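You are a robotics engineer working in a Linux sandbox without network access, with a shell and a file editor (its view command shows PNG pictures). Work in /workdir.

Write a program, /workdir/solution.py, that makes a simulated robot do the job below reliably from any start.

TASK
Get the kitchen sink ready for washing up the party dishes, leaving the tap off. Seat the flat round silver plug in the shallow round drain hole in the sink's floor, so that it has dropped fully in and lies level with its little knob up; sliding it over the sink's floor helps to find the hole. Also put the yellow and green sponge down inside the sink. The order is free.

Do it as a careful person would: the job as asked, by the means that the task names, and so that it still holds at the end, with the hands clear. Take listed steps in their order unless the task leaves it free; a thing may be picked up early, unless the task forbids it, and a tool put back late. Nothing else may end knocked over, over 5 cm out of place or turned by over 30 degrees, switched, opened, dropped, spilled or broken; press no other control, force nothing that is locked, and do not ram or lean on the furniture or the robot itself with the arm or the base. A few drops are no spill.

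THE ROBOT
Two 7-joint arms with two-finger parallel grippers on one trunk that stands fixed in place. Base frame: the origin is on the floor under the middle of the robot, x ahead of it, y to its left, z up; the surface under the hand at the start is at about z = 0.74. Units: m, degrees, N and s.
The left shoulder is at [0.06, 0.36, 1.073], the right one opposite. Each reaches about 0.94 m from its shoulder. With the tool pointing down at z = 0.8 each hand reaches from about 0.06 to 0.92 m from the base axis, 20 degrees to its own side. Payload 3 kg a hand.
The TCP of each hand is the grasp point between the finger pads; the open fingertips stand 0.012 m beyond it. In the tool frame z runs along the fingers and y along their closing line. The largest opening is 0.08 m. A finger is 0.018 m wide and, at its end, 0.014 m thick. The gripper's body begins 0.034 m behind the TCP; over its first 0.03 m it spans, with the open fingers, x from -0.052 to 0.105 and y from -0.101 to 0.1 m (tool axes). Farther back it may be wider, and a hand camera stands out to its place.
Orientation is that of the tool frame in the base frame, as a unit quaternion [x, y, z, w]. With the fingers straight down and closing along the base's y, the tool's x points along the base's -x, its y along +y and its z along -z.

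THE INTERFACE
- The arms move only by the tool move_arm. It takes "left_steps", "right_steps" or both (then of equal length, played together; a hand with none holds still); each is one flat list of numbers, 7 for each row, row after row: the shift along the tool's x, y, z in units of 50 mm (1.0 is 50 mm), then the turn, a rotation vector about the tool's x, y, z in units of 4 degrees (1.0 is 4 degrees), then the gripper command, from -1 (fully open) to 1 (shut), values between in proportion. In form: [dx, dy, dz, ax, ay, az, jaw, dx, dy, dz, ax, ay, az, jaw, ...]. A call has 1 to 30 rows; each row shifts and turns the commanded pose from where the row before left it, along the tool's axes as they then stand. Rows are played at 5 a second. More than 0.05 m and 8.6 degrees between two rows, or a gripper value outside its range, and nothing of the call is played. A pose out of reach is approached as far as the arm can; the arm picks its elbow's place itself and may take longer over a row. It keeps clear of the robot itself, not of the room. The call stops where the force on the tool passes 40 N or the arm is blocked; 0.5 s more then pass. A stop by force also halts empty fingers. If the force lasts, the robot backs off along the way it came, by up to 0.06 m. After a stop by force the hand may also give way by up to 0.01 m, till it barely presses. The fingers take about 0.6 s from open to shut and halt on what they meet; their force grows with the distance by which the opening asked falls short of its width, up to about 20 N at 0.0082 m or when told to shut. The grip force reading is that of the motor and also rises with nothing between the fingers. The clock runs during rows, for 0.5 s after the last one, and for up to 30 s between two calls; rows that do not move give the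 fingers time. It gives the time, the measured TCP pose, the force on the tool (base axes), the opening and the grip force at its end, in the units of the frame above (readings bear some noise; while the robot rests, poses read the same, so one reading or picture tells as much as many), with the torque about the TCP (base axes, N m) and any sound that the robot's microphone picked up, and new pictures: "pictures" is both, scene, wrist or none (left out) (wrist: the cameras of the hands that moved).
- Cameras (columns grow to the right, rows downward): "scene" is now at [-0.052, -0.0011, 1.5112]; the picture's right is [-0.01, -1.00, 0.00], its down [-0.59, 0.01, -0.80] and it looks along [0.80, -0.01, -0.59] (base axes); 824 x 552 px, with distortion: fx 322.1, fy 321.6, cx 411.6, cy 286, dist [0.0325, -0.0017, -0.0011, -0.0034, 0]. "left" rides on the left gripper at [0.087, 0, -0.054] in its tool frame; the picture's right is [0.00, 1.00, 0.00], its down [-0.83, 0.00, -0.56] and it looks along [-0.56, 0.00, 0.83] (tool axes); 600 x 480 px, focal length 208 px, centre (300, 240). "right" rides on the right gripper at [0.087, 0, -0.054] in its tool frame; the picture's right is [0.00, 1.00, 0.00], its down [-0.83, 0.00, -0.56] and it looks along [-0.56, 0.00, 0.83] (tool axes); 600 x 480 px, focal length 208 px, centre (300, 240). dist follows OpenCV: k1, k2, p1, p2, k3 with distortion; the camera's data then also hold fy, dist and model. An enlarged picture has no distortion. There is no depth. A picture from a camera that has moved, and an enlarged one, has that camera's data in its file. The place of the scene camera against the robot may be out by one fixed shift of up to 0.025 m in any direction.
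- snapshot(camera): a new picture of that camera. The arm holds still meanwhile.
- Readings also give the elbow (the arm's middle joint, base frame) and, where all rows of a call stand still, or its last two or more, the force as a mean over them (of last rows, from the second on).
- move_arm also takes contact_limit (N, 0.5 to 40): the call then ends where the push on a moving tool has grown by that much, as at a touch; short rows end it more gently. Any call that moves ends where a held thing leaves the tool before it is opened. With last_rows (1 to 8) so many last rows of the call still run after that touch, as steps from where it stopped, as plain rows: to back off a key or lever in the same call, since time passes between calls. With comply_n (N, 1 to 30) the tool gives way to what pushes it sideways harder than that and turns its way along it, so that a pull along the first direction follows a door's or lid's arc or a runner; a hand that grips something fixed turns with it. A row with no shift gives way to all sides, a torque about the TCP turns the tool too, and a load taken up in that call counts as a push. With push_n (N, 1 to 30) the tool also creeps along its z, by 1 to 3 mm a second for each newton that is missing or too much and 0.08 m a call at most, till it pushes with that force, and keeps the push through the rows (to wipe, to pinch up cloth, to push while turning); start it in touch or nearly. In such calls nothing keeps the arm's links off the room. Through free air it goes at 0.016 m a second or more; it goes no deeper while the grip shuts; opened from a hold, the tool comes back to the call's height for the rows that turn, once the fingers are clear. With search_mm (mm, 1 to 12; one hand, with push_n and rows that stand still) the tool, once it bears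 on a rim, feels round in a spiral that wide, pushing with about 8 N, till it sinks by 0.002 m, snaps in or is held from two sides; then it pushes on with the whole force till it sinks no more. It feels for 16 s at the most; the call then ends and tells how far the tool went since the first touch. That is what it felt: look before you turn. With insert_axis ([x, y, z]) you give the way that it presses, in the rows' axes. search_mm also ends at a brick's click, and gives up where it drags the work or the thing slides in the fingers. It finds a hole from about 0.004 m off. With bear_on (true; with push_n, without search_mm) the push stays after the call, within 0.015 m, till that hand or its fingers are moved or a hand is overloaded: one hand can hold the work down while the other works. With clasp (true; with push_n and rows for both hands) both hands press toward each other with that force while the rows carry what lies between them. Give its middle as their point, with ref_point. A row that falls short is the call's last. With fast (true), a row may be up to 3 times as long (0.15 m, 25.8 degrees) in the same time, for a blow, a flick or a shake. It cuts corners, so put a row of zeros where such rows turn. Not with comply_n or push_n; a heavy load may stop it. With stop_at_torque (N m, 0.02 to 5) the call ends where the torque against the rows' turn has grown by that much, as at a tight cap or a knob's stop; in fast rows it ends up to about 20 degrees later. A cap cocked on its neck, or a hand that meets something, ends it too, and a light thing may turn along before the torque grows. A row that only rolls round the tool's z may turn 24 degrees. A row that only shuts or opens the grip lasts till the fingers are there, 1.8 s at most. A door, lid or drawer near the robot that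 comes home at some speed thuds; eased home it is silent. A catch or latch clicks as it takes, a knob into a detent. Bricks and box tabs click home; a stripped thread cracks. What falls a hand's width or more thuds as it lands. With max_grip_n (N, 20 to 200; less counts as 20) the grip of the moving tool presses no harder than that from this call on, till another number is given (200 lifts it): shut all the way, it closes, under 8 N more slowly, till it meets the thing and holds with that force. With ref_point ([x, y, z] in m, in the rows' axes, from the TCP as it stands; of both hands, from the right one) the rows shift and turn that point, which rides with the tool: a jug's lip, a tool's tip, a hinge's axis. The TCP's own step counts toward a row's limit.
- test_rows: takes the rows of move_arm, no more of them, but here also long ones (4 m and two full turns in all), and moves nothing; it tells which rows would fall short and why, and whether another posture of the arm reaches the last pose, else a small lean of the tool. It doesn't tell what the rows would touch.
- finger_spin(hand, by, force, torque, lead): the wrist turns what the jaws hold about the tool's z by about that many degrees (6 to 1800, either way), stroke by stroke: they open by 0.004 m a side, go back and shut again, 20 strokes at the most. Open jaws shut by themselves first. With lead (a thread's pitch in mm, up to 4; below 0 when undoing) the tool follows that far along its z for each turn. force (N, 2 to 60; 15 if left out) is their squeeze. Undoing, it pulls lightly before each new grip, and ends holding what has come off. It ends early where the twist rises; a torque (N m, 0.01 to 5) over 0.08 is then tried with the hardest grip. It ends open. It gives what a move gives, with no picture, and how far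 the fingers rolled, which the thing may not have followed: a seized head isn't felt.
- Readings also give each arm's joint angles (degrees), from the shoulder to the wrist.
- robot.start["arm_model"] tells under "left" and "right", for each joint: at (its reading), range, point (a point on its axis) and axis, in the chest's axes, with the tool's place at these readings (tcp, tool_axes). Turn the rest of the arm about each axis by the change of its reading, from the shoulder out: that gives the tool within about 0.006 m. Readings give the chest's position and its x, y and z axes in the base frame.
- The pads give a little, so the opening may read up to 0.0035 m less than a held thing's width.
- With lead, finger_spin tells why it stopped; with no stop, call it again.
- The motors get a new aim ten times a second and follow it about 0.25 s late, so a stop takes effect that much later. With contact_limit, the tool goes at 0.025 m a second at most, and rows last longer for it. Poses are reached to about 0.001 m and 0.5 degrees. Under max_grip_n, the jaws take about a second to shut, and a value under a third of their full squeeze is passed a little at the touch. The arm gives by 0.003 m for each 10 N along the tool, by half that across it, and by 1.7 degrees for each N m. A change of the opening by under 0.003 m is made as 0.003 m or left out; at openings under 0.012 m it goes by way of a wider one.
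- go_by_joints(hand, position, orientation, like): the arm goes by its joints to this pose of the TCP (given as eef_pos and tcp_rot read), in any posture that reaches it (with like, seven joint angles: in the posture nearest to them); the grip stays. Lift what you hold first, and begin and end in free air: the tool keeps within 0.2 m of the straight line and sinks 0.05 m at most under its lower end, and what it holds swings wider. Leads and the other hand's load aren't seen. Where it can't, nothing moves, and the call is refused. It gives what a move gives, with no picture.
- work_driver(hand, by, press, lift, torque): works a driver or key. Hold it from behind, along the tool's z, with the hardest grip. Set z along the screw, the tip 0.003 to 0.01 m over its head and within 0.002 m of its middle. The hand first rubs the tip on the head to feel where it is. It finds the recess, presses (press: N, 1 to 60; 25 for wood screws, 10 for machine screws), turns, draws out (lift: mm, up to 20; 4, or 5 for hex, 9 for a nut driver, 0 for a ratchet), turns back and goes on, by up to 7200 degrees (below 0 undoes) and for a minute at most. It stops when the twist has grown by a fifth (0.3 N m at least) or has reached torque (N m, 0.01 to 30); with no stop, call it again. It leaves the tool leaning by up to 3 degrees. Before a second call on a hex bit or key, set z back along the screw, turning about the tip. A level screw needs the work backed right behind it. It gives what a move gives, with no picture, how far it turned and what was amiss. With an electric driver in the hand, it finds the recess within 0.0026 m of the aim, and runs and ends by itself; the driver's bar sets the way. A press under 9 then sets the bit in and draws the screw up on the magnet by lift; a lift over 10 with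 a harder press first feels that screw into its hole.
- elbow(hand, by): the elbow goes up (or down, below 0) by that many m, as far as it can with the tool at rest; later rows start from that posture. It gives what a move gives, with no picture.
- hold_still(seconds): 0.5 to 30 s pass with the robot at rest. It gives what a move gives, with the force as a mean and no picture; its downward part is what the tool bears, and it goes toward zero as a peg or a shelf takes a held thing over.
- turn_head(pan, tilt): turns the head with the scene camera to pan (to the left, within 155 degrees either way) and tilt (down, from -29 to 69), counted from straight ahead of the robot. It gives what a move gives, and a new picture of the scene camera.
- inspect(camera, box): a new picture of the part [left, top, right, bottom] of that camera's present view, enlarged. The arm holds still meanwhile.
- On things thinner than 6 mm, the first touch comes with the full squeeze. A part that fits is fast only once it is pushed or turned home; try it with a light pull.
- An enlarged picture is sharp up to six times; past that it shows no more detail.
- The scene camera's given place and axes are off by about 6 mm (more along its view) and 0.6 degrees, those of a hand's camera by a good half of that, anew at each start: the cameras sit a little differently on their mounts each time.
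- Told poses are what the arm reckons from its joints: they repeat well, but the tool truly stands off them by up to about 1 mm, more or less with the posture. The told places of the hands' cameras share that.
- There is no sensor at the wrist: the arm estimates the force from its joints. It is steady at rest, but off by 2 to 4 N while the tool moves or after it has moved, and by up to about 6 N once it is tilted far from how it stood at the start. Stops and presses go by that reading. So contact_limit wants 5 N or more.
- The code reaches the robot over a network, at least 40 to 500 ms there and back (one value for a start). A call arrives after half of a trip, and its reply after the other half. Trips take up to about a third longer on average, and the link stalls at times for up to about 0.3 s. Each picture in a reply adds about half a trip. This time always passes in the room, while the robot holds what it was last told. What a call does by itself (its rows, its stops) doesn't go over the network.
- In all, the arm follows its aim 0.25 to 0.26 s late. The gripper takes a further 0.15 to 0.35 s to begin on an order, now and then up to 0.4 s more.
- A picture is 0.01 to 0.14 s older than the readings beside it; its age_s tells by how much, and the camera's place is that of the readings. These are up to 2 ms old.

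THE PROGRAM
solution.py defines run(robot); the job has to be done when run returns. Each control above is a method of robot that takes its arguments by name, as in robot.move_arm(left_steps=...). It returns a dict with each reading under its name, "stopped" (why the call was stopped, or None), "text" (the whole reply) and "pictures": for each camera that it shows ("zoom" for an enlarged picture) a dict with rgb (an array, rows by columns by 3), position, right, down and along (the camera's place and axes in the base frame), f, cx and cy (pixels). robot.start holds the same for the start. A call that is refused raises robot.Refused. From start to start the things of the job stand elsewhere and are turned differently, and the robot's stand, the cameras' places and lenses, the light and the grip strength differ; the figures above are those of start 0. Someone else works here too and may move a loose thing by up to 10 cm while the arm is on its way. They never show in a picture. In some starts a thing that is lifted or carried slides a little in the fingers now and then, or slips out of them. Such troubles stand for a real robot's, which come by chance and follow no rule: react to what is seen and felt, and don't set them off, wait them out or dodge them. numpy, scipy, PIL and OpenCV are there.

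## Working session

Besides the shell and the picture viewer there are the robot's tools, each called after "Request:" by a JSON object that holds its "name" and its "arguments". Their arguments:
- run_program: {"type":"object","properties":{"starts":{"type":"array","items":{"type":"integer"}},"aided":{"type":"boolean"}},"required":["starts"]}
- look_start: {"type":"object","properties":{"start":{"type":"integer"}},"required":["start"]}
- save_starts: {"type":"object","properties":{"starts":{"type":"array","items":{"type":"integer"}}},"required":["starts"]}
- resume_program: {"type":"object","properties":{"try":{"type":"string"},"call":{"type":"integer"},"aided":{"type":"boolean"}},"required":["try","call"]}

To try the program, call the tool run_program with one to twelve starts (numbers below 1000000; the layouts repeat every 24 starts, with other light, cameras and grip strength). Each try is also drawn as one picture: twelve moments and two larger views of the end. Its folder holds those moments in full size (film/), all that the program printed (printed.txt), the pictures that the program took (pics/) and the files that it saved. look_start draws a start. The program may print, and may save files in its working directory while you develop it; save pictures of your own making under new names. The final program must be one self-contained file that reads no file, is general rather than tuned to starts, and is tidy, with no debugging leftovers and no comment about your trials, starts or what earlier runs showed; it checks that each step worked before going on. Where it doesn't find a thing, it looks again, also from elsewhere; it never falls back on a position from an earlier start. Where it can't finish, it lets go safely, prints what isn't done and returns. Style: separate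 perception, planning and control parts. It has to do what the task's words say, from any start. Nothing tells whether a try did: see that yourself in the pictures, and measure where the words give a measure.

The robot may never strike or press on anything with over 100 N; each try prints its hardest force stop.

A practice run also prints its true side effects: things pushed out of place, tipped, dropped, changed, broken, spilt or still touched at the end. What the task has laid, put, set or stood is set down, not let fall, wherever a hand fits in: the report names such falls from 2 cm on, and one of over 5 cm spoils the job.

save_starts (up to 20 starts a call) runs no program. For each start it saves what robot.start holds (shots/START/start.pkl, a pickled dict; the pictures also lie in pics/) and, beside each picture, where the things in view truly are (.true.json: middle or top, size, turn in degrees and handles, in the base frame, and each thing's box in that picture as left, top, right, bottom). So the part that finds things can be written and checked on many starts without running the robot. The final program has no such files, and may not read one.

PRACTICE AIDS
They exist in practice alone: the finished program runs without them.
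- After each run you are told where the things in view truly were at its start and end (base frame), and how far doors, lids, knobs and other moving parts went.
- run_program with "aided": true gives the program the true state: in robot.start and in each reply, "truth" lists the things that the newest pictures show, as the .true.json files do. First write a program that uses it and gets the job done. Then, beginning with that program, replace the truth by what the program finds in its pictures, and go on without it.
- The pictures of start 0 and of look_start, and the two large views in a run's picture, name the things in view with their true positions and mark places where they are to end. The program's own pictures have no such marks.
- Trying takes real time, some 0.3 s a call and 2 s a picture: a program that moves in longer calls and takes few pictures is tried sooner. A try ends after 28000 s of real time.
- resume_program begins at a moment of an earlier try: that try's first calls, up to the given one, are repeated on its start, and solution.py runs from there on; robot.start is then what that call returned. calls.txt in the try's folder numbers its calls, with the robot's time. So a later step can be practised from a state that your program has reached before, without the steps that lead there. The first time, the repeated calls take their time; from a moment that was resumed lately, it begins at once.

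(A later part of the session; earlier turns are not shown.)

Request:
{"name": "run_program", "arguments": {"starts": [18,100,101,104,105,106,107,119], "aided": true}}

```text
start 18: the program ran to its end; ended at 230 s after 116 calls; force stops 0; side effects: none; picture: runs/014_start18/film.png
truly, at the start (base frame, m): plug middle [0.931, -0.047, 0.923], turned 98.0 degrees; kitchen sink plug hole top [0.823, -0.39, 0.74], turned -90.0 degrees; sponge middle [0.778, 0.208, 0.926]; sink bowl inside top [0.793, -0.39, 0.74], turned -90.0 degrees; induction plate heat dial middle [0.577, 0.36, 0.947], turned to 210.0 degrees (shut 210.0, open 0.0); saucepan lid middle [0.773, 0.44, 1.09], turned -150.0 degrees; saucepan middle [0.701, 0.398, 1.024], turned -150.0 degrees; induction plate middle [0.753, 0.44, 0.942], turned -90.0 degrees
truly, at the end (base frame, m): plug middle [0.974, -0.076, 0.923], turned 95.0 degrees; kitchen sink plug hole top [0.823, -0.39, 0.74], turned -90.0 degrees; sponge middle [0.8, -0.529, 0.756]; sink bowl inside top [0.793, -0.39, 0.74], turned -90.0 degrees; induction plate heat dial middle [0.577, 0.36, 0.947], turned to 210.0 degrees (shut 210.0, open 0.0)
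truly, parts that move: induction plate heat dial turns from 210 (shut) to 0 (open) degrees: 210 at the start, 210 to 210 on the way, 210 at the end; tap lever turns from 0 (shut) to 40 (open) degrees: 0 at the start, 0 to 0 on the way, 0 at the end; tap spout turns from 0 (shut) to 60 (open) degrees: 60 at the start, 60 to 60 on the way, 60 at the end; top left drawer slides from 0 (shut) to 475 (open) mm: 0 at the start, 0 to 0 on the way, 0 at the end; second left drawer slides from 0 (shut) to 475 (open) mm: 0 at the start, 0 to 0 on the way, 0 at the end; right sink cupboard door turns from 0 (shut) to 94 (open) degrees: 0 at the start, 0 to 0 on the way, 0 at the end
 0.046 0.033
  #88 t179.5 r rows 15  -> [0.6107, 0.0659, 1.1997] w 0.0799 F [-1.2, 1.4, -1.8] 
  #89 t188.9 r rows 22 12 -> [0.6546, 0.0987, 0.9886] w 0.0799 F [1.0, -0.2, -2.8] 
    see #90 sponge top r0.040 [0.6475 0.1071] err [-4.5, 5.1] yaw 0 h 0.032 true [0.652, 0.102, 0.926] tilt None top 0.942
  #91 t190.3 r rows 3  -> [0.6482, 0.1048, 0.9637] w 0.0799 F [-0.1, 0.7, -1.2] 
  #92 t192.3 r rows 4 12 -> [0.6478, 0.1047, 0.9281] w 0.0799 F [-0.4, 1.7, -1.3] 
    in place sponge True err [-4.5, 5.1] yaw 0 h 0.032 true [0.652, 0.102, 0.926] tilt None top 0.942
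  #94 t195.9 r rows 1  -> [0.6477, 0.1048, 0.9282] w 0.0214 F [-0.5, 1.7, -1.1] 
  #95 t197.1 r rows 3  -> [0.6476, 0.1051, 0.9537] w 0.0211 F [0.1, 1.4, -6.5] 
  #96 t202.2 r rows 22  -> [0.7985, -0.525, 0.7837] w 0.0207 F [-0.9, 2.1, -2.7] 
  #97 t205.0 r rows 11 6 -> [0.7987, -0.5252, 0.7564] w 0.0207 F [-0.5, 0.2, 2.5] 
  #98 t207.4 r rows 1  -> [0.7991, -0.525, 0.7569] w 0.0799 F [-0.8, 0.2, -1.8] 
  #99 t209.0 r rows 5  -> [0.7984, -0.5257, 0.7926] w 0.0799 F [-2.9, 1.6, -3.0] 
  #100 t209.7 r rows 1  -> [0.7992, -0.5255, 0.7963] w 0.0799 F [0.6, 0.8, -3.4] 
  #101 t214.7 r rows 22  -> [0.7683, -0.3936, 1.0007] w 0.0799 F [-0.1, 1.8, -2.7] 
    see drain [ 0.8265 -0.3923] err [ 3.5 -2.3]
    see #104 plug bowl r0.015 None true [0.974, -0.076, 0.923] tilt 0 top None
    see #104 sponge bowl r0.260 [ 0.8026 -0.5279] err [2.6, 1.1] yaw 4 h 0.032 true [0.8, -0.529, 0.756] tilt None top 0.772
  #105 t216.6 r rows 2  -> [0.7677, -0.3942, 1.0006] w 0.0799 F [-0.9, -0.2, -1.6] 
    see drain [ 0.827  -0.3918] err [ 4.  -1.8]
    see #108 plug bowl r0.015 None true [0.974, -0.076, 0.923] tilt 0 top None
    see #108 sponge bowl r0.260 [ 0.8019 -0.5267] err [1.9, 2.3] yaw 4 h 0.032 true [0.8, -0.529, 0.756] tilt None top 0.772
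  #109 t221.0 r rows 15  -> [0.7116, -0.1117, 1.2015] w 0.0799 F [0.1, 1.0, -2.7] 
    see #111 plug top r0.015 [ 0.9754 -0.0768] err [1.4, -0.8] true [0.974, -0.076, 0.923] tilt 0 top None
Neither hand can get at the plug.
  #112 t225.0 r rows 14  -> [0.7679, -0.3931, 1.0008] w 0.0799 F [0.6, 0.3, -1.6] 
    see drain [ 0.827  -0.3923] err [ 4.  -2.3]
    see #115 plug bowl r0.015 None true [0.974, -0.076, 0.923] tilt 0 top None
    see #115 sponge bowl r0.260 [ 0.8021 -0.5269] err [2.1, 2.1] yaw 3 h 0.032 true [0.8, -0.529, 0.756] tilt None top 0.772
  #116 t229.8 r rows 17  -> [0.3606, -0.4199, 1.2697] w 0.0799 F [0.8, 0.1, -1.3] 
Not done: the plug is not seated in the drain.

start 100: the program ran to its end; ended at 264 s after 134 calls; force stops 1, the hardest at 40 N; side effects: none; picture: runs/014_start100/film.png
truly, at the start (base frame, m): plug middle [0.822, 0.079, 0.923], turned 109.0 degrees; kitchen sink plug hole top [0.823, -0.29, 0.74], turned -90.0 degrees; sponge middle [0.767, 0.3, 0.926]; sink bowl inside top [0.793, -0.29, 0.74], turned -90.0 degrees; induction plate heat dial middle [0.577, 0.46, 0.947], turned to 210.0 degrees (shut 210.0, open 0.0); saucepan middle [0.701, 0.498, 1.024], turned -150.0 degrees; saucepan lid middle [0.773, 0.54, 1.09], turned -150.0 degrees; dish cloth middle [0.958, 0.21, 0.913], its own corners [[0.882, 0.287, 0.911], [0.881, 0.28, 0.913], [0.885, 0.281, 0.914], [0.889, 0.284, 0.916]], 27% lying open; induction plate middle [0.753, 0.54, 0.942], turned -90.0 degrees; top left drawer middle [0.725, 0.403, 0.778], slid to 0.0 (shut 0.0, open 0.475)
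truly, at the end (base frame, m): plug middle [0.824, -0.291, 0.753], turned 104.0 degrees; kitchen sink plug hole top [0.823, -0.29, 0.74], turned -90.0 degrees; sponge middle [0.798, -0.42, 0.756]; sink bowl inside top [0.793, -0.29, 0.74], turned -90.0 degrees; induction plate heat dial middle [0.577, 0.46, 0.947], turned to 210.0 degrees (shut 210.0, open 0.0)
truly, parts that move: induction plate heat dial turns from 210 (shut) to 0 (open) degrees: 210 at the start, 210 to 210 on the way, 210 at the end; top left drawer slides from 0 (shut) to 475 (open) mm: 0 at the start, 0 to 0 on the way, 0 at the end; tap lever turns from 0 (shut) to 40 (open) degrees: 0 at the start, 0 to 0 on the way, 0 at the end; tap spout turns from 0 (shut) to 60 (open) degrees: 60 at the start, 60 to 60 on the way, 60 at the end; second left drawer slides from 0 (shut) to 475 (open) mm: 0 at the start, 0 to 0 on the way, 0 at the end; right sink cupboard door turns from 0 (shut) to 94 (open) degrees: 0 at the start, 0 to 0 on the way, 0 at the end
0.1449] err [-1.9, 1.9] yaw 1 h 0.032 true [0.606, 0.143, 0.926] tilt None top 0.942
MOVE sponge right grip final [0.604 0.145 0.929] y26 p0 -> [ 0.798 -0.417  0.759] y-74 p0 gaps 0.046 0.033
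  #111 t219.5 r rows 3  -> [0.5721, 0.1162, 1.1987] w 0.0799 F [-0.5, -1.0, 0.2] 
  #112 t228.8 r rows 22 12 -> [0.6056, 0.1473, 0.9885] w 0.0799 F [0.5, 0.3, 0.9] 
    see #113 sponge top r0.040 [0.601  0.1438] err [-5.0, 0.8] yaw 0 h 0.032 true [0.606, 0.143, 0.926] tilt None top 0.942
  #114 t230.5 r rows 3  -> [0.6023, 0.1453, 0.9634] w 0.0799 F [0.0, -0.4, 1.7] 
  #115 t232.6 r rows 4 12 -> [0.6021, 0.1461, 0.9275] w 0.0799 F [0.0, -1.3, 1.1] 
    in place sponge True err [-5.0, 0.8] yaw 0 h 0.032 true [0.606, 0.143, 0.926] tilt None top 0.942
  #117 t235.2 r rows 1  -> [0.6029, 0.1463, 0.9283] w 0.0183 F [-0.3, -1.0, 1.5] 
  #118 t236.6 r rows 3  -> [0.6025, 0.1461, 0.9527] w 0.0181 F [-0.6, 0.1, 1.2] 
  #119 t237.5 r rows 1  -> [0.6012, 0.1438, 0.9541] w 0.0181 F [-0.8, -0.3, 2.1] 
  #120 t242.2 r rows 20  -> [0.7988, -0.4174, 0.7874] w 0.0181 F [-0.8, 0.2, 2.2] 
  #121 t243.0 r rows 1  -> [0.7973, -0.4171, 0.7841] w 0.0181 F [-0.6, 0.3, 1.8] 
  #122 t246.2 r rows 11 6 -> [0.7981, -0.4175, 0.757] w 0.0181 F [-0.7, -0.6, 2.9] stopped in row 11 (right hand): the force on the tool changed by as much as was asked; the
  #123 t247.5 r rows 2 6 -> [0.7976, -0.4175, 0.7569] w 0.0181 F [-0.1, -0.4, 2.8] stopped in row 2 (right hand): the force on the tool changed by as much as was asked; the 
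  #124 t249.2 r rows 1  -> [0.7972, -0.4176, 0.7556] w 0.0799 F [-0.1, -0.5, 1.1] 
  #125 t250.9 r rows 5  -> [0.797, -0.4178, 0.7957] w 0.0799 F [0.1, 0.6, 0.2] 
  #126 t256.0 r rows 22  -> [0.7653, -0.2875, 0.9994] w 0.0799 F [0.0, 0.4, 0.8] 
    see drain None err None
    see #129 plug bowl r0.015 [ 0.8267 -0.2879] err [2.7, 3.1] true [0.824, -0.291, 0.753] tilt 0 top None
    see #129 sponge bowl r0.260 [ 0.7984 -0.4152] err [0.4, 4.8] yaw 2 h 0.032 true [0.798, -0.42, 0.756] tilt None top 0.772
  #130 t258.1 r rows 1  -> [0.7654, -0.2876, 0.9996] w 0.0799 F [0.0, 0.5, 0.8] 
    see drain None err None
    see #133 plug bowl r0.015 [ 0.8268 -0.2879] err [2.8, 3.1] true [0.824, -0.291, 0.753] tilt 0 top None
    see #133 sponge bowl r0.260 [ 0.7984 -0.4147] err [0.4, 5.3] yaw 2 h 0.032 true [0.798, -0.42, 0.756] tilt None top 0.772
  #134 t263.5 r rows 18  -> [0.3596, -0.4189, 1.2686] w 0.0799 F [0.2, 0.4, 0.8] 
The plug is seated in the drain and the sponge lies in the sink.

start 101: the program ran to its end; ended at 182 s after 96 calls; force stops 1, the hardest at 40 N; side effects: none; picture: runs/014_start101/film.png
truly, at the start (base frame, m): plug middle [0.659, 0.056, 0.923], turned 161.0 degrees; kitchen sink plug hole top [0.823, -0.34, 0.74], turned -90.0 degrees; sponge middle [0.692, 0.245, 0.926]; sink bowl inside top [0.793, -0.34, 0.74], turned -90.0 degrees; induction plate heat dial middle [0.577, 0.41, 0.947], turned to 210.0 degrees (shut 210.0, open 0.0); dish cloth middle [0.958, 0.16, 0.913], its own corners [[0.882, 0.237, 0.911], [0.881, 0.23, 0.913], [0.885, 0.231, 0.914], [0.889, 0.234, 0.916]], 27% lying open; saucepan middle [0.701, 0.448, 1.024], turned -150.0 degrees; saucepan lid middle [0.773, 0.49, 1.09], turned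 -150.0 degrees; induction plate middle [0.753, 0.49, 0.942], turned -90.0 degrees
truly, at the end (base frame, m): plug middle [0.821, -0.341, 0.753], turned 156.0 degrees; kitchen sink plug hole top [0.823, -0.34, 0.74], turned -90.0 degrees; sponge middle [0.793, -0.467, 0.756]; sink bowl inside top [0.793, -0.34, 0.74], turned -90.0 degrees; induction plate heat dial middle [0.577, 0.41, 0.947], turned to 210.0 degrees (shut 210.0, open 0.0)
truly, parts that move: induction plate heat dial turns from 210 (shut) to 0 (open) degrees: 210 at the start, 210 to 210 on the way, 210 at the end; tap lever turns from 0 (shut) to 40 (open) degrees: 0 at the start, 0 to 0 on the way, 0 at the end; tap spout turns from 0 (shut) to 60 (open) degrees: 60 at the start, 60 to 60 on the way, 60 at the end; top left drawer slides from 0 (shut) to 475 (open) mm: 0 at the start, 0 to 0 on the way, 0 at the end; second left drawer slides from 0 (shut) to 475 (open) mm: 0 at the start, 0 to 0 on the way, 0 at the end; right sink cupboard door turns from 0 (shut) to 94 (open) degrees: 0 at the start, 0 to 0 on the way, 0 at the end
[0.3616, 0.4199, 1.2695] w 0.0799 F [1.5, 0.8, 1.1] 
  #72 t135.1 r rows 15  -> [0.5494, 0.0967, 1.2014] w 0.0799 F [0.6, 0.4, 1.1] 
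    see #73 sponge top r0.350 [0.6035 0.1516] err [-2.5, -2.4] yaw 0 h 0.032 true [0.606, 0.154, 0.926] tilt None top 0.942
MOVE sponge right grip final [0.603 0.152 0.929] y94 p0 -> [ 0.794 -0.469  0.759] y-74 p0 gaps 0.046 0.033
  #75 t139.4 r rows 8  -> [0.5678, 0.1173, 1.2015] w 0.0799 F [-0.5, -2.4, -0.1] 
  #76 t148.6 r rows 22 12 -> [0.602, 0.1529, 0.9893] w 0.0799 F [-0.4, -0.7, 1.2] 
    see #77 sponge top r0.040 [0.6063 0.1536] err [0.3, -0.4] yaw 0 h 0.032 true [0.606, 0.154, 0.926] tilt None top 0.942
  #78 t150.2 r rows 3  -> [0.6047, 0.1545, 0.9651] w 0.0799 F [0.0, -1.2, 1.0] 
  #79 t152.2 r rows 4 12 -> [0.6049, 0.1546, 0.9296] w 0.0799 F [0.1, -0.9, 0.7] 
    in place sponge True err [0.3, -0.4] yaw 0 h 0.032 true [0.606, 0.154, 0.926] tilt None top 0.942
  #81 t154.2 r rows 1  -> [0.6046, 0.1549, 0.9301] w 0.0155 F [0.3, -1.3, 1.6] 
  #82 t155.5 r rows 3  -> [0.6053, 0.1549, 0.9544] w 0.0155 F [0.9, -0.7, -0.5] 
  #83 t161.9 r rows 29  -> [0.7932, -0.4675, 0.7832] w 0.0155 F [0.1, -0.7, 0.7] 
  #84 t164.8 r rows 11 6 -> [0.7939, -0.4675, 0.7596] w 0.0155 F [0.1, -0.9, 3.5] stopped in row 11 (right hand): the force on the tool changed by as much as was asked; the
  #85 t166.2 r rows 3 6 -> [0.7937, -0.4678, 0.7592] w 0.0155 F [0.2, -0.9, 3.5] stopped in row 3 (right hand): the force on the tool changed by as much as was asked; the 
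  #86 t167.6 r rows 1  -> [0.7934, -0.4678, 0.7586] w 0.0799 F [1.4, -0.8, 1.0] 
  #87 t169.3 r rows 5  -> [0.7933, -0.4676, 0.7983] w 0.0799 F [0.5, -1.6, 0.6] 
  #88 t174.3 r rows 22  -> [0.762, -0.3392, 0.999] w 0.0799 F [-0.2, -1.4, 0.6] 
    see drain None err None
    see #91 plug bowl r0.015 [ 0.8206 -0.3404] err [-0.4, 0.6] true [0.821, -0.341, 0.753] tilt 0 top None
    see #91 sponge bowl r0.260 [ 0.79   -0.4689] err [-3.0, -1.9] yaw 0 h 0.032 true [0.793, -0.467, 0.756] tilt None top 0.772
  #92 t176.3 r rows 1  -> [0.762, -0.3393, 0.999] w 0.0799 F [0.0, -1.4, 0.5] 
    see drain None err None
    see #95 plug bowl r0.015 [ 0.8207 -0.3403] err [-0.3, 0.7] true [0.821, -0.341, 0.753] tilt 0 top None
    see #95 sponge bowl r0.260 [ 0.7899 -0.4687] err [-3.1, -1.7] yaw 0 h 0.032 true [0.793, -0.467, 0.756] tilt None top 0.772
  #96 t181.7 r rows 18  -> [0.3611, -0.4173, 1.2695] w 0.0799 F [0.8, -1.0, -0.1] 
The plug is seated in the drain and the sponge lies in the sink.

start 104: the program ran to its end; ended at 201 s after 108 calls; force stops 0; side effects: none; picture: runs/014_start104/film.png
truly, at the start (base frame, m): plug middle [0.784, 0.097, 0.923], turned -108.0 degrees; kitchen sink plug hole top [0.823, -0.39, 0.74], turned -90.0 degrees; sponge middle [0.614, 0.119, 0.926]; sink bowl inside top [0.793, -0.39, 0.74], turned -90.0 degrees; induction plate heat dial middle [0.577, 0.36, 0.947], turned to 210.0 degrees (shut 210.0, open 0.0); saucepan lid middle [0.773, 0.44, 1.09], turned -150.0 degrees; saucepan middle [0.701, 0.398, 1.024], turned -150.0 degrees; induction plate middle [0.753, 0.44, 0.942], turned -90.0 degrees; top left drawer middle [0.725, 0.303, 0.778], slid to 0.0 (shut 0.0, open 0.475); dish cloth middle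 [0.958, 0.11, 0.913], its own corners [[0.882, 0.187, 0.911], [0.881, 0.18, 0.913], [0.885, 0.181, 0.914], [0.889, 0.184, 0.916]], 27% lying open; tap spout middle [0.989, -0.457, 1.182], turned to 60.0 degrees (shut 0.0, open 60.0); induction plate cord middle [1.032, 0.295, 0.955]; induction plate plug middle [1.086, 0.27, 1.11], turned -90.0 degrees
truly, at the end (base frame, m): plug middle [0.824, -0.389, 0.753], turned -105.0 degrees; kitchen sink plug hole top [0.823, -0.39, 0.74], turned -90.0 degrees; sponge middle [0.763, -0.495, 0.756]; sink bowl inside top [0.793, -0.39, 0.74], turned -90.0 degrees; induction plate heat dial middle [0.577, 0.36, 0.947], turned to 210.0 degrees (shut 210.0, open 0.0)
truly, parts that move: induction plate heat dial turns from 210 (shut) to 0 (open) degrees: 210 at the start, 210 to 210 on the way, 210 at the end; top left drawer slides from 0 (shut) to 475 (open) mm: 0 at the start, 0 to 0 on the way, 0 at the end; tap spout turns from 0 (shut) to 60 (open) degrees: 60 at the start, 60 to 60 on the way, 60 at the end; tap lever turns from 0 (shut) to 40 (open) degrees: 0 at the start, 0 to 0 on the way, 0 at the end; second left drawer slides from 0 (shut) to 475 (open) mm: 0 at the start, 0 to 0 on the way, 0 at the end; right sink cupboard door turns from 0 (shut) to 94 (open) degrees: 0 at the start, 0 to 0 on the way, 0 at the end
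] w 0.0801 F [0.0, -0.9, -0.4] 
  #84 t155.1 r rows 1  -> [0.5497, 0.0692, 1.2004] w 0.0801 F [0.8, -1.0, -0.9] 
    see #85 sponge top r0.350 [0.6095 0.1225] err [-4.5, 3.5] yaw 0 h 0.032 true [0.614, 0.119, 0.926] tilt None top 0.942
MOVE sponge right grip final [0.609 0.123 0.929] y105 p0 -> [ 0.764 -0.493  0.759] y134 p0 gaps 0.046 0.022
  #87 t158.9 r rows 10  -> [0.5831, 0.0999, 1.2005] w 0.0801 F [-0.3, -0.1, -0.4] 
  #88 t168.1 r rows 22 12 -> [0.6077, 0.1223, 0.9891] w 0.0801 F [2.0, -0.8, -2.7] 
    see #89 sponge top r0.040 [0.6086 0.1193] err [-5.4, 0.3] yaw 0 h 0.032 true [0.614, 0.119, 0.926] tilt None top 0.942
  #90 t169.5 r rows 3  -> [0.6076, 0.1189, 0.9636] w 0.0801 F [-0.7, -2.0, -1.0] 
  #91 t171.5 r rows 4 12 -> [0.6064, 0.1189, 0.9288] w 0.0801 F [-1.6, -0.9, -1.3] 
    in place sponge True err [-5.4, 0.3] yaw 0 h 0.032 true [0.614, 0.119, 0.926] tilt None top 0.942
  #93 t174.5 r rows 1  -> [0.6063, 0.119, 0.9291] w 0.0187 F [-1.8, -1.0, -1.1] 
  #94 t175.7 r rows 3  -> [0.6072, 0.1189, 0.9529] w 0.0187 F [0.1, -1.9, -1.5] 
  #95 t180.7 r rows 21  -> [0.7625, -0.4935, 0.7841] w 0.0185 F [-0.3, -1.0, -1.5] 
  #96 t183.7 r rows 11 6 -> [0.763, -0.4939, 0.7576] w 0.0187 F [-1.2, -2.1, 1.4] stopped in row 11 (right hand): the force on the tool changed by as much as was asked; the
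  #97 t184.9 r rows 2 6 -> [0.7632, -0.4936, 0.7575] w 0.0187 F [-0.4, -1.6, -1.3] stopped in row 2 (right hand): the force on the tool changed by as much as was asked; the 
  #98 t186.5 r rows 1  -> [0.7624, -0.4936, 0.757] w 0.0801 F [-0.9, -0.5, -2.7] 
  #99 t188.1 r rows 5  -> [0.7626, -0.4933, 0.7972] w 0.0801 F [-0.8, -1.2, -3.3] 
  #100 t194.5 r rows 29  -> [0.7656, -0.3835, 0.9988] w 0.0801 F [-0.3, 0.9, -1.7] 
    see drain None err None
    see #103 plug bowl r0.015 [ 0.8261 -0.384 ] err [2.1, 5.0] true [0.824, -0.389, 0.753] tilt 0 top None
    see #103 sponge bowl r0.260 [ 0.765  -0.4901] err [2.0, 4.9] yaw 0 h 0.032 true [0.763, -0.495, 0.756] tilt None top 0.772
  #104 t196.2 r rows 1  -> [0.7657, -0.3835, 0.9991] w 0.0801 F [0.4, 0.8, -1.7] 
    see drain None err None
    see #107 plug bowl r0.015 [ 0.8261 -0.3835] err [2.1, 5.5] true [0.824, -0.389, 0.753] tilt 0 top None
    see #107 sponge bowl r0.260 [ 0.7649 -0.4896] err [1.9, 5.4] yaw 0 h 0.032 true [0.763, -0.495, 0.756] tilt None top 0.772
  #108 t201.4 r rows 18  -> [0.3603, -0.4195, 1.2689] w 0.0801 F [-1.0, -2.2, -2.7] 
The plug is seated in the drain and the sponge lies in the sink.

start 105: the program ran to its end; ended at 437 s after 235 calls; force stops 1, the hardest at 40 N; side effects: none; picture: runs/014_start105/film.png
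truly, at the start (base frame, m): plug middle [0.835, 0.157, 0.923], turned -105.0 degrees; kitchen sink plug hole top [0.823, -0.29, 0.74], turned -90.0 degrees; sponge middle [0.551, 0.288, 0.926]; sink bowl inside top [0.793, -0.29, 0.74], turned -90.0 degrees; induction plate heat dial middle [0.577, 0.46, 0.947], turned to 210.0 degrees (shut 210.0, open 0.0); saucepan lid middle [0.773, 0.54, 1.09], turned -150.0 degrees; saucepan middle [0.701, 0.498, 1.024], turned -150.0 degrees; dish cloth middle [0.958, 0.21, 0.913], its own corners [[0.882, 0.287, 0.911], [0.881, 0.28, 0.913], [0.885, 0.281, 0.914], [0.889, 0.284, 0.916]], 27% lying open; tap spout middle [0.989, -0.357, 1.182], turned to 60.0 degrees (shut 0.0, open 60.0); induction plate middle [0.753, 0.54, 0.942], turned -90.0 degrees
truly, at the end (base frame, m): plug middle [0.824, -0.29, 0.753], turned -111.0 degrees; kitchen sink plug hole top [0.823, -0.29, 0.74], turned -90.0 degrees; sponge middle [0.797, -0.419, 0.756]; sink bowl inside top [0.793, -0.29, 0.74], turned -90.0 degrees; induction plate heat dial middle [0.577, 0.46, 0.947], turned to 210.0 degrees (shut 210.0, open 0.0)
truly, parts that move: induction plate heat dial turns from 210 (shut) to 0 (open) degrees: 210 at the start, 210 to 210 on the way, 210 at the end; tap spout turns from 0 (shut) to 60 (open) degrees: 60 at the start, 60 to 60 on the way, 60 at the end; tap lever turns from 0 (shut) to 40 (open) degrees: 0 at the start, 0 to 0 on the way, 0 at the end; top left drawer slides from 0 (shut) to 475 (open) mm: 0 at the start, 0 to 0 on the way, 0 at the end; second left drawer slides from 0 (shut) to 475 (open) mm: 0 at the start, 0 to 0 on the way, 0 at the end; right sink cupboard door turns from 0 (shut) to 94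 (open) degrees: 0 at the start, 0 to 0 on the way, 0 at the end
706, -0.292, 0.9992] w 0.0795 F [1.7, 0.8, 1.0] 
    see drain None err None
    see #213 plug bowl r0.015 [ 0.8291 -0.289 ] err [6.1, -2.0] true [0.823, -0.287, 0.753] tilt 0 top None
    see #213 sponge bowl r0.260 [ 0.8018 -0.4201] err [4.8, -1.1] yaw 1 h 0.032 true [0.797, -0.419, 0.756] tilt None top 0.772
  #214 t405.9 r rows 12  -> [0.8277, -0.285, 0.7943] w 0.0795 F [0.6, 0.1, 1.2] 
  #215 t407.8 r rows 3 12 -> [0.8273, -0.2855, 0.7656] w 0.0795 F [0.6, 1.2, 1.1] 
    see #216 plug bowl r0.040 [ 0.8263 -0.2879] err [3.3, -0.9] true [0.823, -0.287, 0.753] tilt 0 top None
    in place plug True err [6.1, -2.0] true [0.823, -0.287, 0.753] tilt 0 top None
  #217 t410.3 r rows 1  -> [0.8273, -0.2856, 0.765] w 0.0396 F [0.1, 1.4, 1.2] 
  #218 t412.1 r rows 4 6 -> [0.8278, -0.2857, 0.7592] w 0.0396 F [1.3, 0.7, 2.0] stopped in row 4 (right hand): the force on the tool changed by as much as was asked; the 
  #219 t413.7 r rows 2 6 -> [0.8279, -0.2852, 0.759] w 0.0396 F [1.9, 1.3, 2.1] stopped in row 2 (right hand): the force on the tool changed by as much as was asked; the 
  #220 t415.1 r rows 1  -> [0.8281, -0.2852, 0.7592] w 0.0198 F [1.1, 0.7, 2.1] 
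  #221 t416.1 r rows 1  -> [0.8282, -0.2873, 0.7594] w 0.0198 F [-0.2, 1.6, 3.1] 
  #222 t417.4 r rows 2 12 -> [0.8283, -0.2875, 0.7593] w 0.0198 F [-3.9, 2.5, 10.3] 
  #223 t419.6 r rows 1  -> [0.8284, -0.2878, 0.7594] w 0.0798 F [1.6, 1.1, 0.8] 
  #224 t421.5 r rows 5  -> [0.8283, -0.2882, 0.7938] w 0.0798 F [0.8, -0.1, 0.4] 
  #225 t422.5 r rows 1  -> [0.8283, -0.2877, 0.7994] w 0.0798 F [0.9, 0.7, 1.3] 
  #226 t424.3 r rows 5  -> [0.8279, -0.2878, 0.8391] w 0.0798 F [1.1, 0.5, 0.1] 
  #227 t427.3 r rows 11  -> [0.7699, -0.2916, 0.9999] w 0.0798 F [1.0, 0.3, 0.8] 
    see drain None err None
    see #230 plug bowl r0.015 [ 0.8303 -0.2917] err [6.3, -1.7] true [0.824, -0.29, 0.753] tilt 0 top None
    see #230 sponge bowl r0.260 [ 0.8014 -0.4207] err [4.4, -1.7] yaw 2 h 0.032 true [0.797, -0.419, 0.756] tilt None top 0.772
  #231 t430.5 r rows 1  -> [0.7699, -0.2911, 0.9998] w 0.0798 F [1.2, 0.8, 1.1] 
    see drain None err None
    see #234 plug bowl r0.015 [ 0.8303 -0.2917] err [6.3, -1.7] true [0.824, -0.29, 0.753] tilt 0 top None
    see #234 sponge bowl r0.260 [ 0.8015 -0.4208] err [4.5, -1.8] yaw 1 h 0.032 true [0.797, -0.419, 0.756] tilt None top 0.772
  #235 t437.1 r rows 18  -> [0.3595, -0.4204, 1.2683] w 0.0798 F [1.2, 0.0, 0.9] 
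The plug is seated in the drain and the sponge lies in the sink.

start 106: the program ran to its end; ended at 206 s after 116 calls; force stops 1, the hardest at 40 N; side effects: none; picture: runs/014_start106/film.png
truly, at the start (base frame, m): plug middle [0.677, 0.239, 0.923], turned 13.0 degrees; kitchen sink plug hole top [0.823, -0.34, 0.74], turned -90.0 degrees; sponge middle [0.566, 0.185, 0.926]; sink bowl inside top [0.793, -0.34, 0.74], turned -90.0 degrees; induction plate heat dial middle [0.577, 0.41, 0.947], turned to 210.0 degrees (shut 210.0, open 0.0)
truly, at the end (base frame, m): plug middle [0.824, -0.34, 0.753], turned 9.0 degrees; kitchen sink plug hole top [0.823, -0.34, 0.74], turned -90.0 degrees; sponge middle [0.799, -0.476, 0.756]; sink bowl inside top [0.793, -0.34, 0.74], turned -90.0 degrees; induction plate heat dial middle [0.577, 0.41, 0.947], turned to 210.0 degrees (shut 210.0, open 0.0)
truly, parts that move: induction plate heat dial turns from 210 (shut) to 0 (open) degrees: 210 at the start, 210 to 210 on the way, 210 at the end; tap lever turns from 0 (shut) to 40 (open) degrees: 0 at the start, 0 to 0 on the way, 0 at the end; tap spout turns from 0 (shut) to 60 (open) degrees: 60 at the start, 60 to 60 on the way, 60 at the end; top left drawer slides from 0 (shut) to 475 (open) mm: 0 at the start, 0 to 0 on the way, 0 at the end; second left drawer slides from 0 (shut) to 475 (open) mm: 0 at the start, 0 to 0 on the way, 0 at the end; right sink cupboard door turns from 0 (shut) to 94 (open) degrees: 0 at the start, 0 to 0 on the way, 0 at the end
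566, 0.185, 0.926] tilt None top 0.942
  #92 t161.7 r rows 21  -> [0.5155, 0.1231, 1.2008] w 0.0799 F [-0.5, -1.0, -0.2] 
    see #93 sponge top r0.350 [0.5656 0.183 ] err [-0.4, -2.0] yaw -1 h 0.032 true [0.566, 0.185, 0.926] tilt None top 0.942
MOVE sponge right grip final [0.566 0.183 0.929] y63 p0 -> [ 0.797 -0.47   0.759] y-74 p0 gaps 0.046 0.033
  #95 t164.2 r rows 3  -> [0.5365, 0.1497, 1.201] w 0.0799 F [0.0, -1.5, -0.4] 
  #96 t173.4 r rows 22 12 -> [0.5677, 0.1842, 0.9895] w 0.0799 F [0.1, -1.0, 1.3] 
    see #97 sponge top r0.040 [0.5642 0.1772] err [-1.8, -7.8] yaw 0 h 0.032 true [0.566, 0.185, 0.926] tilt None top 0.942
  #98 t174.8 r rows 3  -> [0.5661, 0.1778, 0.964] w 0.0799 F [0.5, 0.0, 0.4] 
  #99 t176.9 r rows 4 12 -> [0.5663, 0.1782, 0.9288] w 0.0799 F [0.1, -0.4, 0.7] 
    in place sponge True err [-1.8, -7.8] yaw 0 h 0.032 true [0.566, 0.185, 0.926] tilt None top 0.942
  #101 t179.7 r rows 1  -> [0.5664, 0.1781, 0.9291] w 0.0241 F [0.3, -0.2, 0.5] 
  #102 t180.9 r rows 3  -> [0.5662, 0.1778, 0.9543] w 0.0228 F [-0.5, -0.1, -2.0] 
  #103 t186.5 r rows 25  -> [0.7986, -0.469, 0.7838] w 0.0228 F [-0.9, -0.7, -0.1] 
  #104 t189.5 r rows 11 6 -> [0.7987, -0.4691, 0.7577] w 0.0228 F [1.2, -0.2, 1.9] stopped in row 11 (right hand): the force on the tool changed by as much as was asked; the
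  #105 t190.9 r rows 2 6 -> [0.7978, -0.4696, 0.7574] w 0.0228 F [0.1, 0.0, 1.7] stopped in row 2 (right hand): the force on the tool changed by as much as was asked; the 
  #106 t192.3 r rows 1  -> [0.7972, -0.4699, 0.7559] w 0.0799 F [0.3, 0.1, 2.2] 
  #107 t193.9 r rows 5  -> [0.7979, -0.4699, 0.7966] w 0.0799 F [1.7, -0.4, -1.5] 
  #108 t199.0 r rows 22  -> [0.7656, -0.3401, 0.9992] w 0.0799 F [-0.4, -0.4, 0.1] 
    see drain None err None
    see #111 plug bowl r0.015 [ 0.8247 -0.3388] err [0.7, 1.2] true [0.824, -0.34, 0.753] tilt 0 top None
    see #111 sponge bowl r0.260 [ 0.7977 -0.4713] err [-1.3, 4.7] yaw 3 h 0.032 true [0.799, -0.476, 0.756] tilt None top 0.772
  #112 t200.8 r rows 1  -> [0.7656, -0.3402, 0.9993] w 0.0799 F [0.1, 0.1, 0.1] 
    see drain None err None
    see #115 plug bowl r0.015 [ 0.8248 -0.3392] err [0.8, 0.8] true [0.824, -0.34, 0.753] tilt 0 top None
    see #115 sponge bowl r0.260 [ 0.7977 -0.4711] err [-1.3, 4.9] yaw 2 h 0.032 true [0.799, -0.476, 0.756] tilt None top 0.772
  #116 t206.1 r rows 18  -> [0.3612, -0.4191, 1.2697] w 0.0799 F [1.0, -0.5, -0.5] 
The plug is seated in the drain and the sponge lies in the sink.

start 107: the program ran to its end; ended at 167 s after 86 calls; force stops 0; side effects: none; picture: runs/014_start107/film.png
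truly, at the start (base frame, m): plug middle [0.729, 0.037, 0.923], turned 145.0 degrees; kitchen sink plug hole top [0.823, -0.29, 0.74], turned -90.0 degrees; sponge middle [0.553, 0.229, 0.926]; sink bowl inside top [0.793, -0.29, 0.74], turned -90.0 degrees; induction plate heat dial middle [0.577, 0.46, 0.947], turned to 210.0 degrees (shut 210.0, open 0.0); saucepan lid middle [0.773, 0.54, 1.09], turned -150.0 degrees; saucepan middle [0.701, 0.498, 1.024], turned -150.0 degrees; dish cloth middle [0.958, 0.21, 0.913], its own corners [[0.882, 0.287, 0.911], [0.881, 0.28, 0.913], [0.885, 0.281, 0.914], [0.889, 0.284, 0.916]], 27% lying open; induction plate middle [0.753, 0.54, 0.942], turned -90.0 degrees
truly, at the end (base frame, m): plug middle [0.823, -0.29, 0.753], turned 139.0 degrees; kitchen sink plug hole top [0.823, -0.29, 0.74], turned -90.0 degrees; sponge middle [0.794, -0.419, 0.756]; sink bowl inside top [0.793, -0.29, 0.74], turned -90.0 degrees; induction plate heat dial middle [0.577, 0.46, 0.947], turned to 210.0 degrees (shut 210.0, open 0.0)
truly, parts that move: induction plate heat dial turns from 210 (shut) to 0 (open) degrees: 210 at the start, 210 to 210 on the way, 210 at the end; tap lever turns from 0 (shut) to 40 (open) degrees: 0 at the start, 0 to 0 on the way, 0 at the end; tap spout turns from 0 (shut) to 60 (open) degrees: 60 at the start, 60 to 60 on the way, 60 at the end; top left drawer slides from 0 (shut) to 475 (open) mm: 0 at the start, 0 to 0 on the way, 0 at the end; second left drawer slides from 0 (shut) to 475 (open) mm: 0 at the start, 0 to 0 on the way, 0 at the end; right sink cupboard door turns from 0 (shut) to 94 (open) degrees: 0 at the start, 0 to 0 on the way, 0 at the end
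260 None true [0.553, 0.229, 0.926] tilt None top 0.942
  #62 t115.5 r rows 21  -> [0.5054, 0.1682, 1.2012] w 0.0795 F [1.2, -0.3, -1.0] 
    see #63 sponge top r0.350 [0.5529 0.2294] err [-0.1, 0.4] yaw 0 h 0.032 true [0.553, 0.229, 0.926] tilt None top 0.942
MOVE sponge right grip final [0.553 0.229 0.929] y83 p0 -> [ 0.795 -0.419  0.759] y-76 p0 gaps 0.046 0.033
  #65 t118.6 r rows 5  -> [0.5064, 0.1709, 1.2011] w 0.0795 F [1.1, -0.4, -0.4] 
  #66 t128.3 r rows 23 12 -> [0.5543, 0.2281, 0.9897] w 0.0795 F [0.6, 0.1, -0.5] 
    see #67 sponge top r0.040 [0.5542 0.2302] err [1.2, 1.2] yaw 0 h 0.032 true [0.553, 0.229, 0.926] tilt None top 0.942
  #68 t130.1 r rows 3  -> [0.5553, 0.2289, 0.9648] w 0.0795 F [-0.1, -0.2, -1.4] 
  #69 t132.3 r rows 4 12 -> [0.5559, 0.2288, 0.9297] w 0.0795 F [-1.4, -1.0, 1.0] 
    in place sponge True err [1.2, 1.2] yaw 0 h 0.032 true [0.553, 0.229, 0.926] tilt None top 0.942
  #71 t136.2 r rows 1  -> [0.5559, 0.2287, 0.9306] w 0.0248 F [-2.1, -0.3, 0.2] 
  #72 t137.6 r rows 3  -> [0.5558, 0.2287, 0.9546] w 0.0221 F [0.4, 0.8, -0.1] 
  #73 t144.1 r rows 28  -> [0.7951, -0.42, 0.7824] w 0.0221 F [-0.8, 0.2, -1.1] 
  #74 t147.1 r rows 11 6 -> [0.7951, -0.4193, 0.7597] w 0.0221 F [1.2, 0.7, 2.2] stopped in row 11 (right hand): the force on the tool changed by as much as was asked; the
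  #75 t148.8 r rows 3 6 -> [0.7955, -0.4195, 0.759] w 0.0221 F [-0.4, 0.5, 1.9] stopped in row 3 (right hand): the force on the tool changed by as much as was asked; the 
  #76 t150.3 r rows 1  -> [0.7945, -0.4192, 0.7581] w 0.0800 F [-0.6, 0.7, 0.0] 
  #77 t152.1 r rows 5  -> [0.7946, -0.4197, 0.798] w 0.0800 F [-0.7, -0.4, -0.6] 
  #78 t157.3 r rows 22  -> [0.7661, -0.2871, 0.9984] w 0.0800 F [-0.3, -0.1, -0.4] 
    see drain None err None
    see #81 plug bowl r0.015 [ 0.8275 -0.2895] err [4.5, 0.5] true [0.823, -0.29, 0.753] tilt 0 top None
    see #81 sponge bowl r0.260 [ 0.7959 -0.419 ] err [1.9, -0.0] yaw 2 h 0.032 true [0.794, -0.419, 0.756] tilt None top 0.772
  #82 t160.1 r rows 1  -> [0.7661, -0.2871, 0.9983] w 0.0800 F [-0.2, 0.0, 0.0] 
    see drain None err None
    see #85 plug bowl r0.015 [ 0.8275 -0.2895] err [4.5, 0.5] true [0.823, -0.29, 0.753] tilt 0 top None
    see #85 sponge bowl r0.260 [ 0.7957 -0.4198] err [1.7, -0.8] yaw 2 h 0.032 true [0.794, -0.419, 0.756] tilt None top 0.772
  #86 t167.1 r rows 18  -> [0.3617, -0.4198, 1.2696] w 0.0800 F [-0.6, 1.4, 1.9] 
The plug is seated in the drain and the sponge lies in the sink.

start 119: the program ran to its end; ended at 195 s after 109 calls; force stops 1, the hardest at 40 N; side effects: none; picture: runs/014_start119/film.png
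truly, at the start (base frame, m): plug middle [0.824, -0.034, 0.923], turned -115.0 degrees; kitchen sink plug hole top [0.823, -0.34, 0.74], turned -90.0 degrees; sponge middle [0.523, 0.042, 0.926]; sink bowl inside top [0.793, -0.34, 0.74], turned -90.0 degrees; induction plate heat dial middle [0.577, 0.41, 0.947], turned to 210.0 degrees (shut 210.0, open 0.0); saucepan middle [0.701, 0.448, 1.024], turned -150.0 degrees; saucepan lid middle [0.773, 0.49, 1.09], turned -150.0 degrees
truly, at the end (base frame, m): plug middle [0.822, -0.342, 0.753], turned -125.0 degrees; kitchen sink plug hole top [0.823, -0.34, 0.74], turned -90.0 degrees; sponge middle [0.79, -0.47, 0.756]; sink bowl inside top [0.793, -0.34, 0.74], turned -90.0 degrees; induction plate heat dial middle [0.577, 0.41, 0.947], turned to 210.0 degrees (shut 210.0, open 0.0)
truly, parts that move: induction plate heat dial turns from 210 (shut) to 0 (open) degrees: 210 at the start, 210 to 210 on the way, 210 at the end; tap lever turns from 0 (shut) to 40 (open) degrees: 0 at the start, 0 to 0 on the way, 0 at the end; tap spout turns from 0 (shut) to 60 (open) degrees: 60 at the start, 60 to 60 on the way, 60 at the end; top left drawer slides from 0 (shut) to 475 (open) mm: 0 at the start, 0 to 0 on the way, 0 at the end; right sink cupboard door turns from 0 (shut) to 94 (open) degrees: 0 at the start, 0 to 0 on the way, 0 at the end
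[0.4658, -0.0103, 1.2001] w 0.0796 F [0.7, -0.1, -3.5] 
  #85 t151.0 r rows 1  -> [0.465, -0.0129, 1.1995] w 0.0796 F [0.2, 0.2, -3.2] 
    see #86 sponge top r0.350 [0.5259 0.039 ] err [2.9, -3.0] yaw 1 h 0.032 true [0.523, 0.042, 0.926] tilt None top 0.942
MOVE sponge right grip final [0.526 0.039 0.929] y3 p0 -> [ 0.792 -0.473  0.759] y-76 p0 gaps 0.046 0.033
  #88 t153.8 r rows 6  -> [0.5271, 0.0388, 1.1997] w 0.0796 F [1.0, 0.6, -1.2] 
  #89 t162.8 r rows 22 12 -> [0.5266, 0.0397, 0.9889] w 0.0796 F [1.9, -1.5, -1.7] 
    see #90 sponge top r0.040 [0.5244 0.0398] err [1.4, -2.2] yaw 0 h 0.032 true [0.523, 0.042, 0.926] tilt None top 0.942
  #91 t164.2 r rows 3  -> [0.5258, 0.0405, 0.9641] w 0.0796 F [1.8, 0.3, -0.6] 
  #92 t166.2 r rows 4 12 -> [0.5256, 0.0411, 0.9292] w 0.0796 F [1.5, 2.5, -0.8] 
    in place sponge True err [1.4, -2.2] yaw 0 h 0.032 true [0.523, 0.042, 0.926] tilt None top 0.942
  #94 t169.2 r rows 1  -> [0.5256, 0.0412, 0.9293] w 0.0175 F [1.2, 2.4, -0.6] 
  #95 t171.0 r rows 3  -> [0.525, 0.0407, 0.9538] w 0.0328 F [0.1, 1.9, -0.7] 
  #96 t175.7 r rows 20  -> [0.7911, -0.4728, 0.7823] w 0.0180 F [0.6, -1.0, -3.7] 
  #97 t178.6 r rows 11 6 -> [0.791, -0.4716, 0.7583] w 0.0180 F [0.7, 0.3, -0.4] stopped in row 11 (right hand): the force on the tool changed by as much as was asked; the
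  #98 t179.8 r rows 2 6 -> [0.7911, -0.4719, 0.7581] w 0.0180 F [2.2, 0.1, 0.7] stopped in row 2 (right hand): the force on the tool changed by as much as was asked; the 
  #99 t181.2 r rows 1  -> [0.7909, -0.4721, 0.7572] w 0.0799 F [1.4, -0.5, -0.9] 
  #100 t182.8 r rows 5  -> [0.791, -0.4723, 0.7969] w 0.0799 F [0.7, 1.8, -2.5] 
  #101 t187.9 r rows 22  -> [0.7643, -0.3435, 0.999] w 0.0799 F [0.3, 0.4, -1.1] 
    see drain None err None
    see #104 plug bowl r0.015 [ 0.823  -0.3444] err [1.0, -2.4] true [0.822, -0.342, 0.753] tilt 0 top None
    see #104 sponge bowl r0.260 [ 0.7906 -0.4735] err [0.6, -3.5] yaw 0 h 0.032 true [0.79, -0.47, 0.756] tilt None top 0.772
  #105 t189.7 r rows 1  -> [0.7643, -0.3436, 0.9993] w 0.0799 F [0.1, 0.3, -0.8] 
    see drain None err None
    see #108 plug bowl r0.015 [ 0.8231 -0.3443] err [1.1, -2.3] true [0.822, -0.342, 0.753] tilt 0 top None
    see #108 sponge bowl r0.260 [ 0.7907 -0.4736] err [0.7, -3.6] yaw 0 h 0.032 true [0.79, -0.47, 0.756] tilt None top 0.772
  #109 t194.9 r rows 18  -> [0.3604, -0.4213, 1.2695] w 0.0799 F [2.1, 1.3, -1.5] 
The plug is seated in the drain and the sponge lies in the sink.
```

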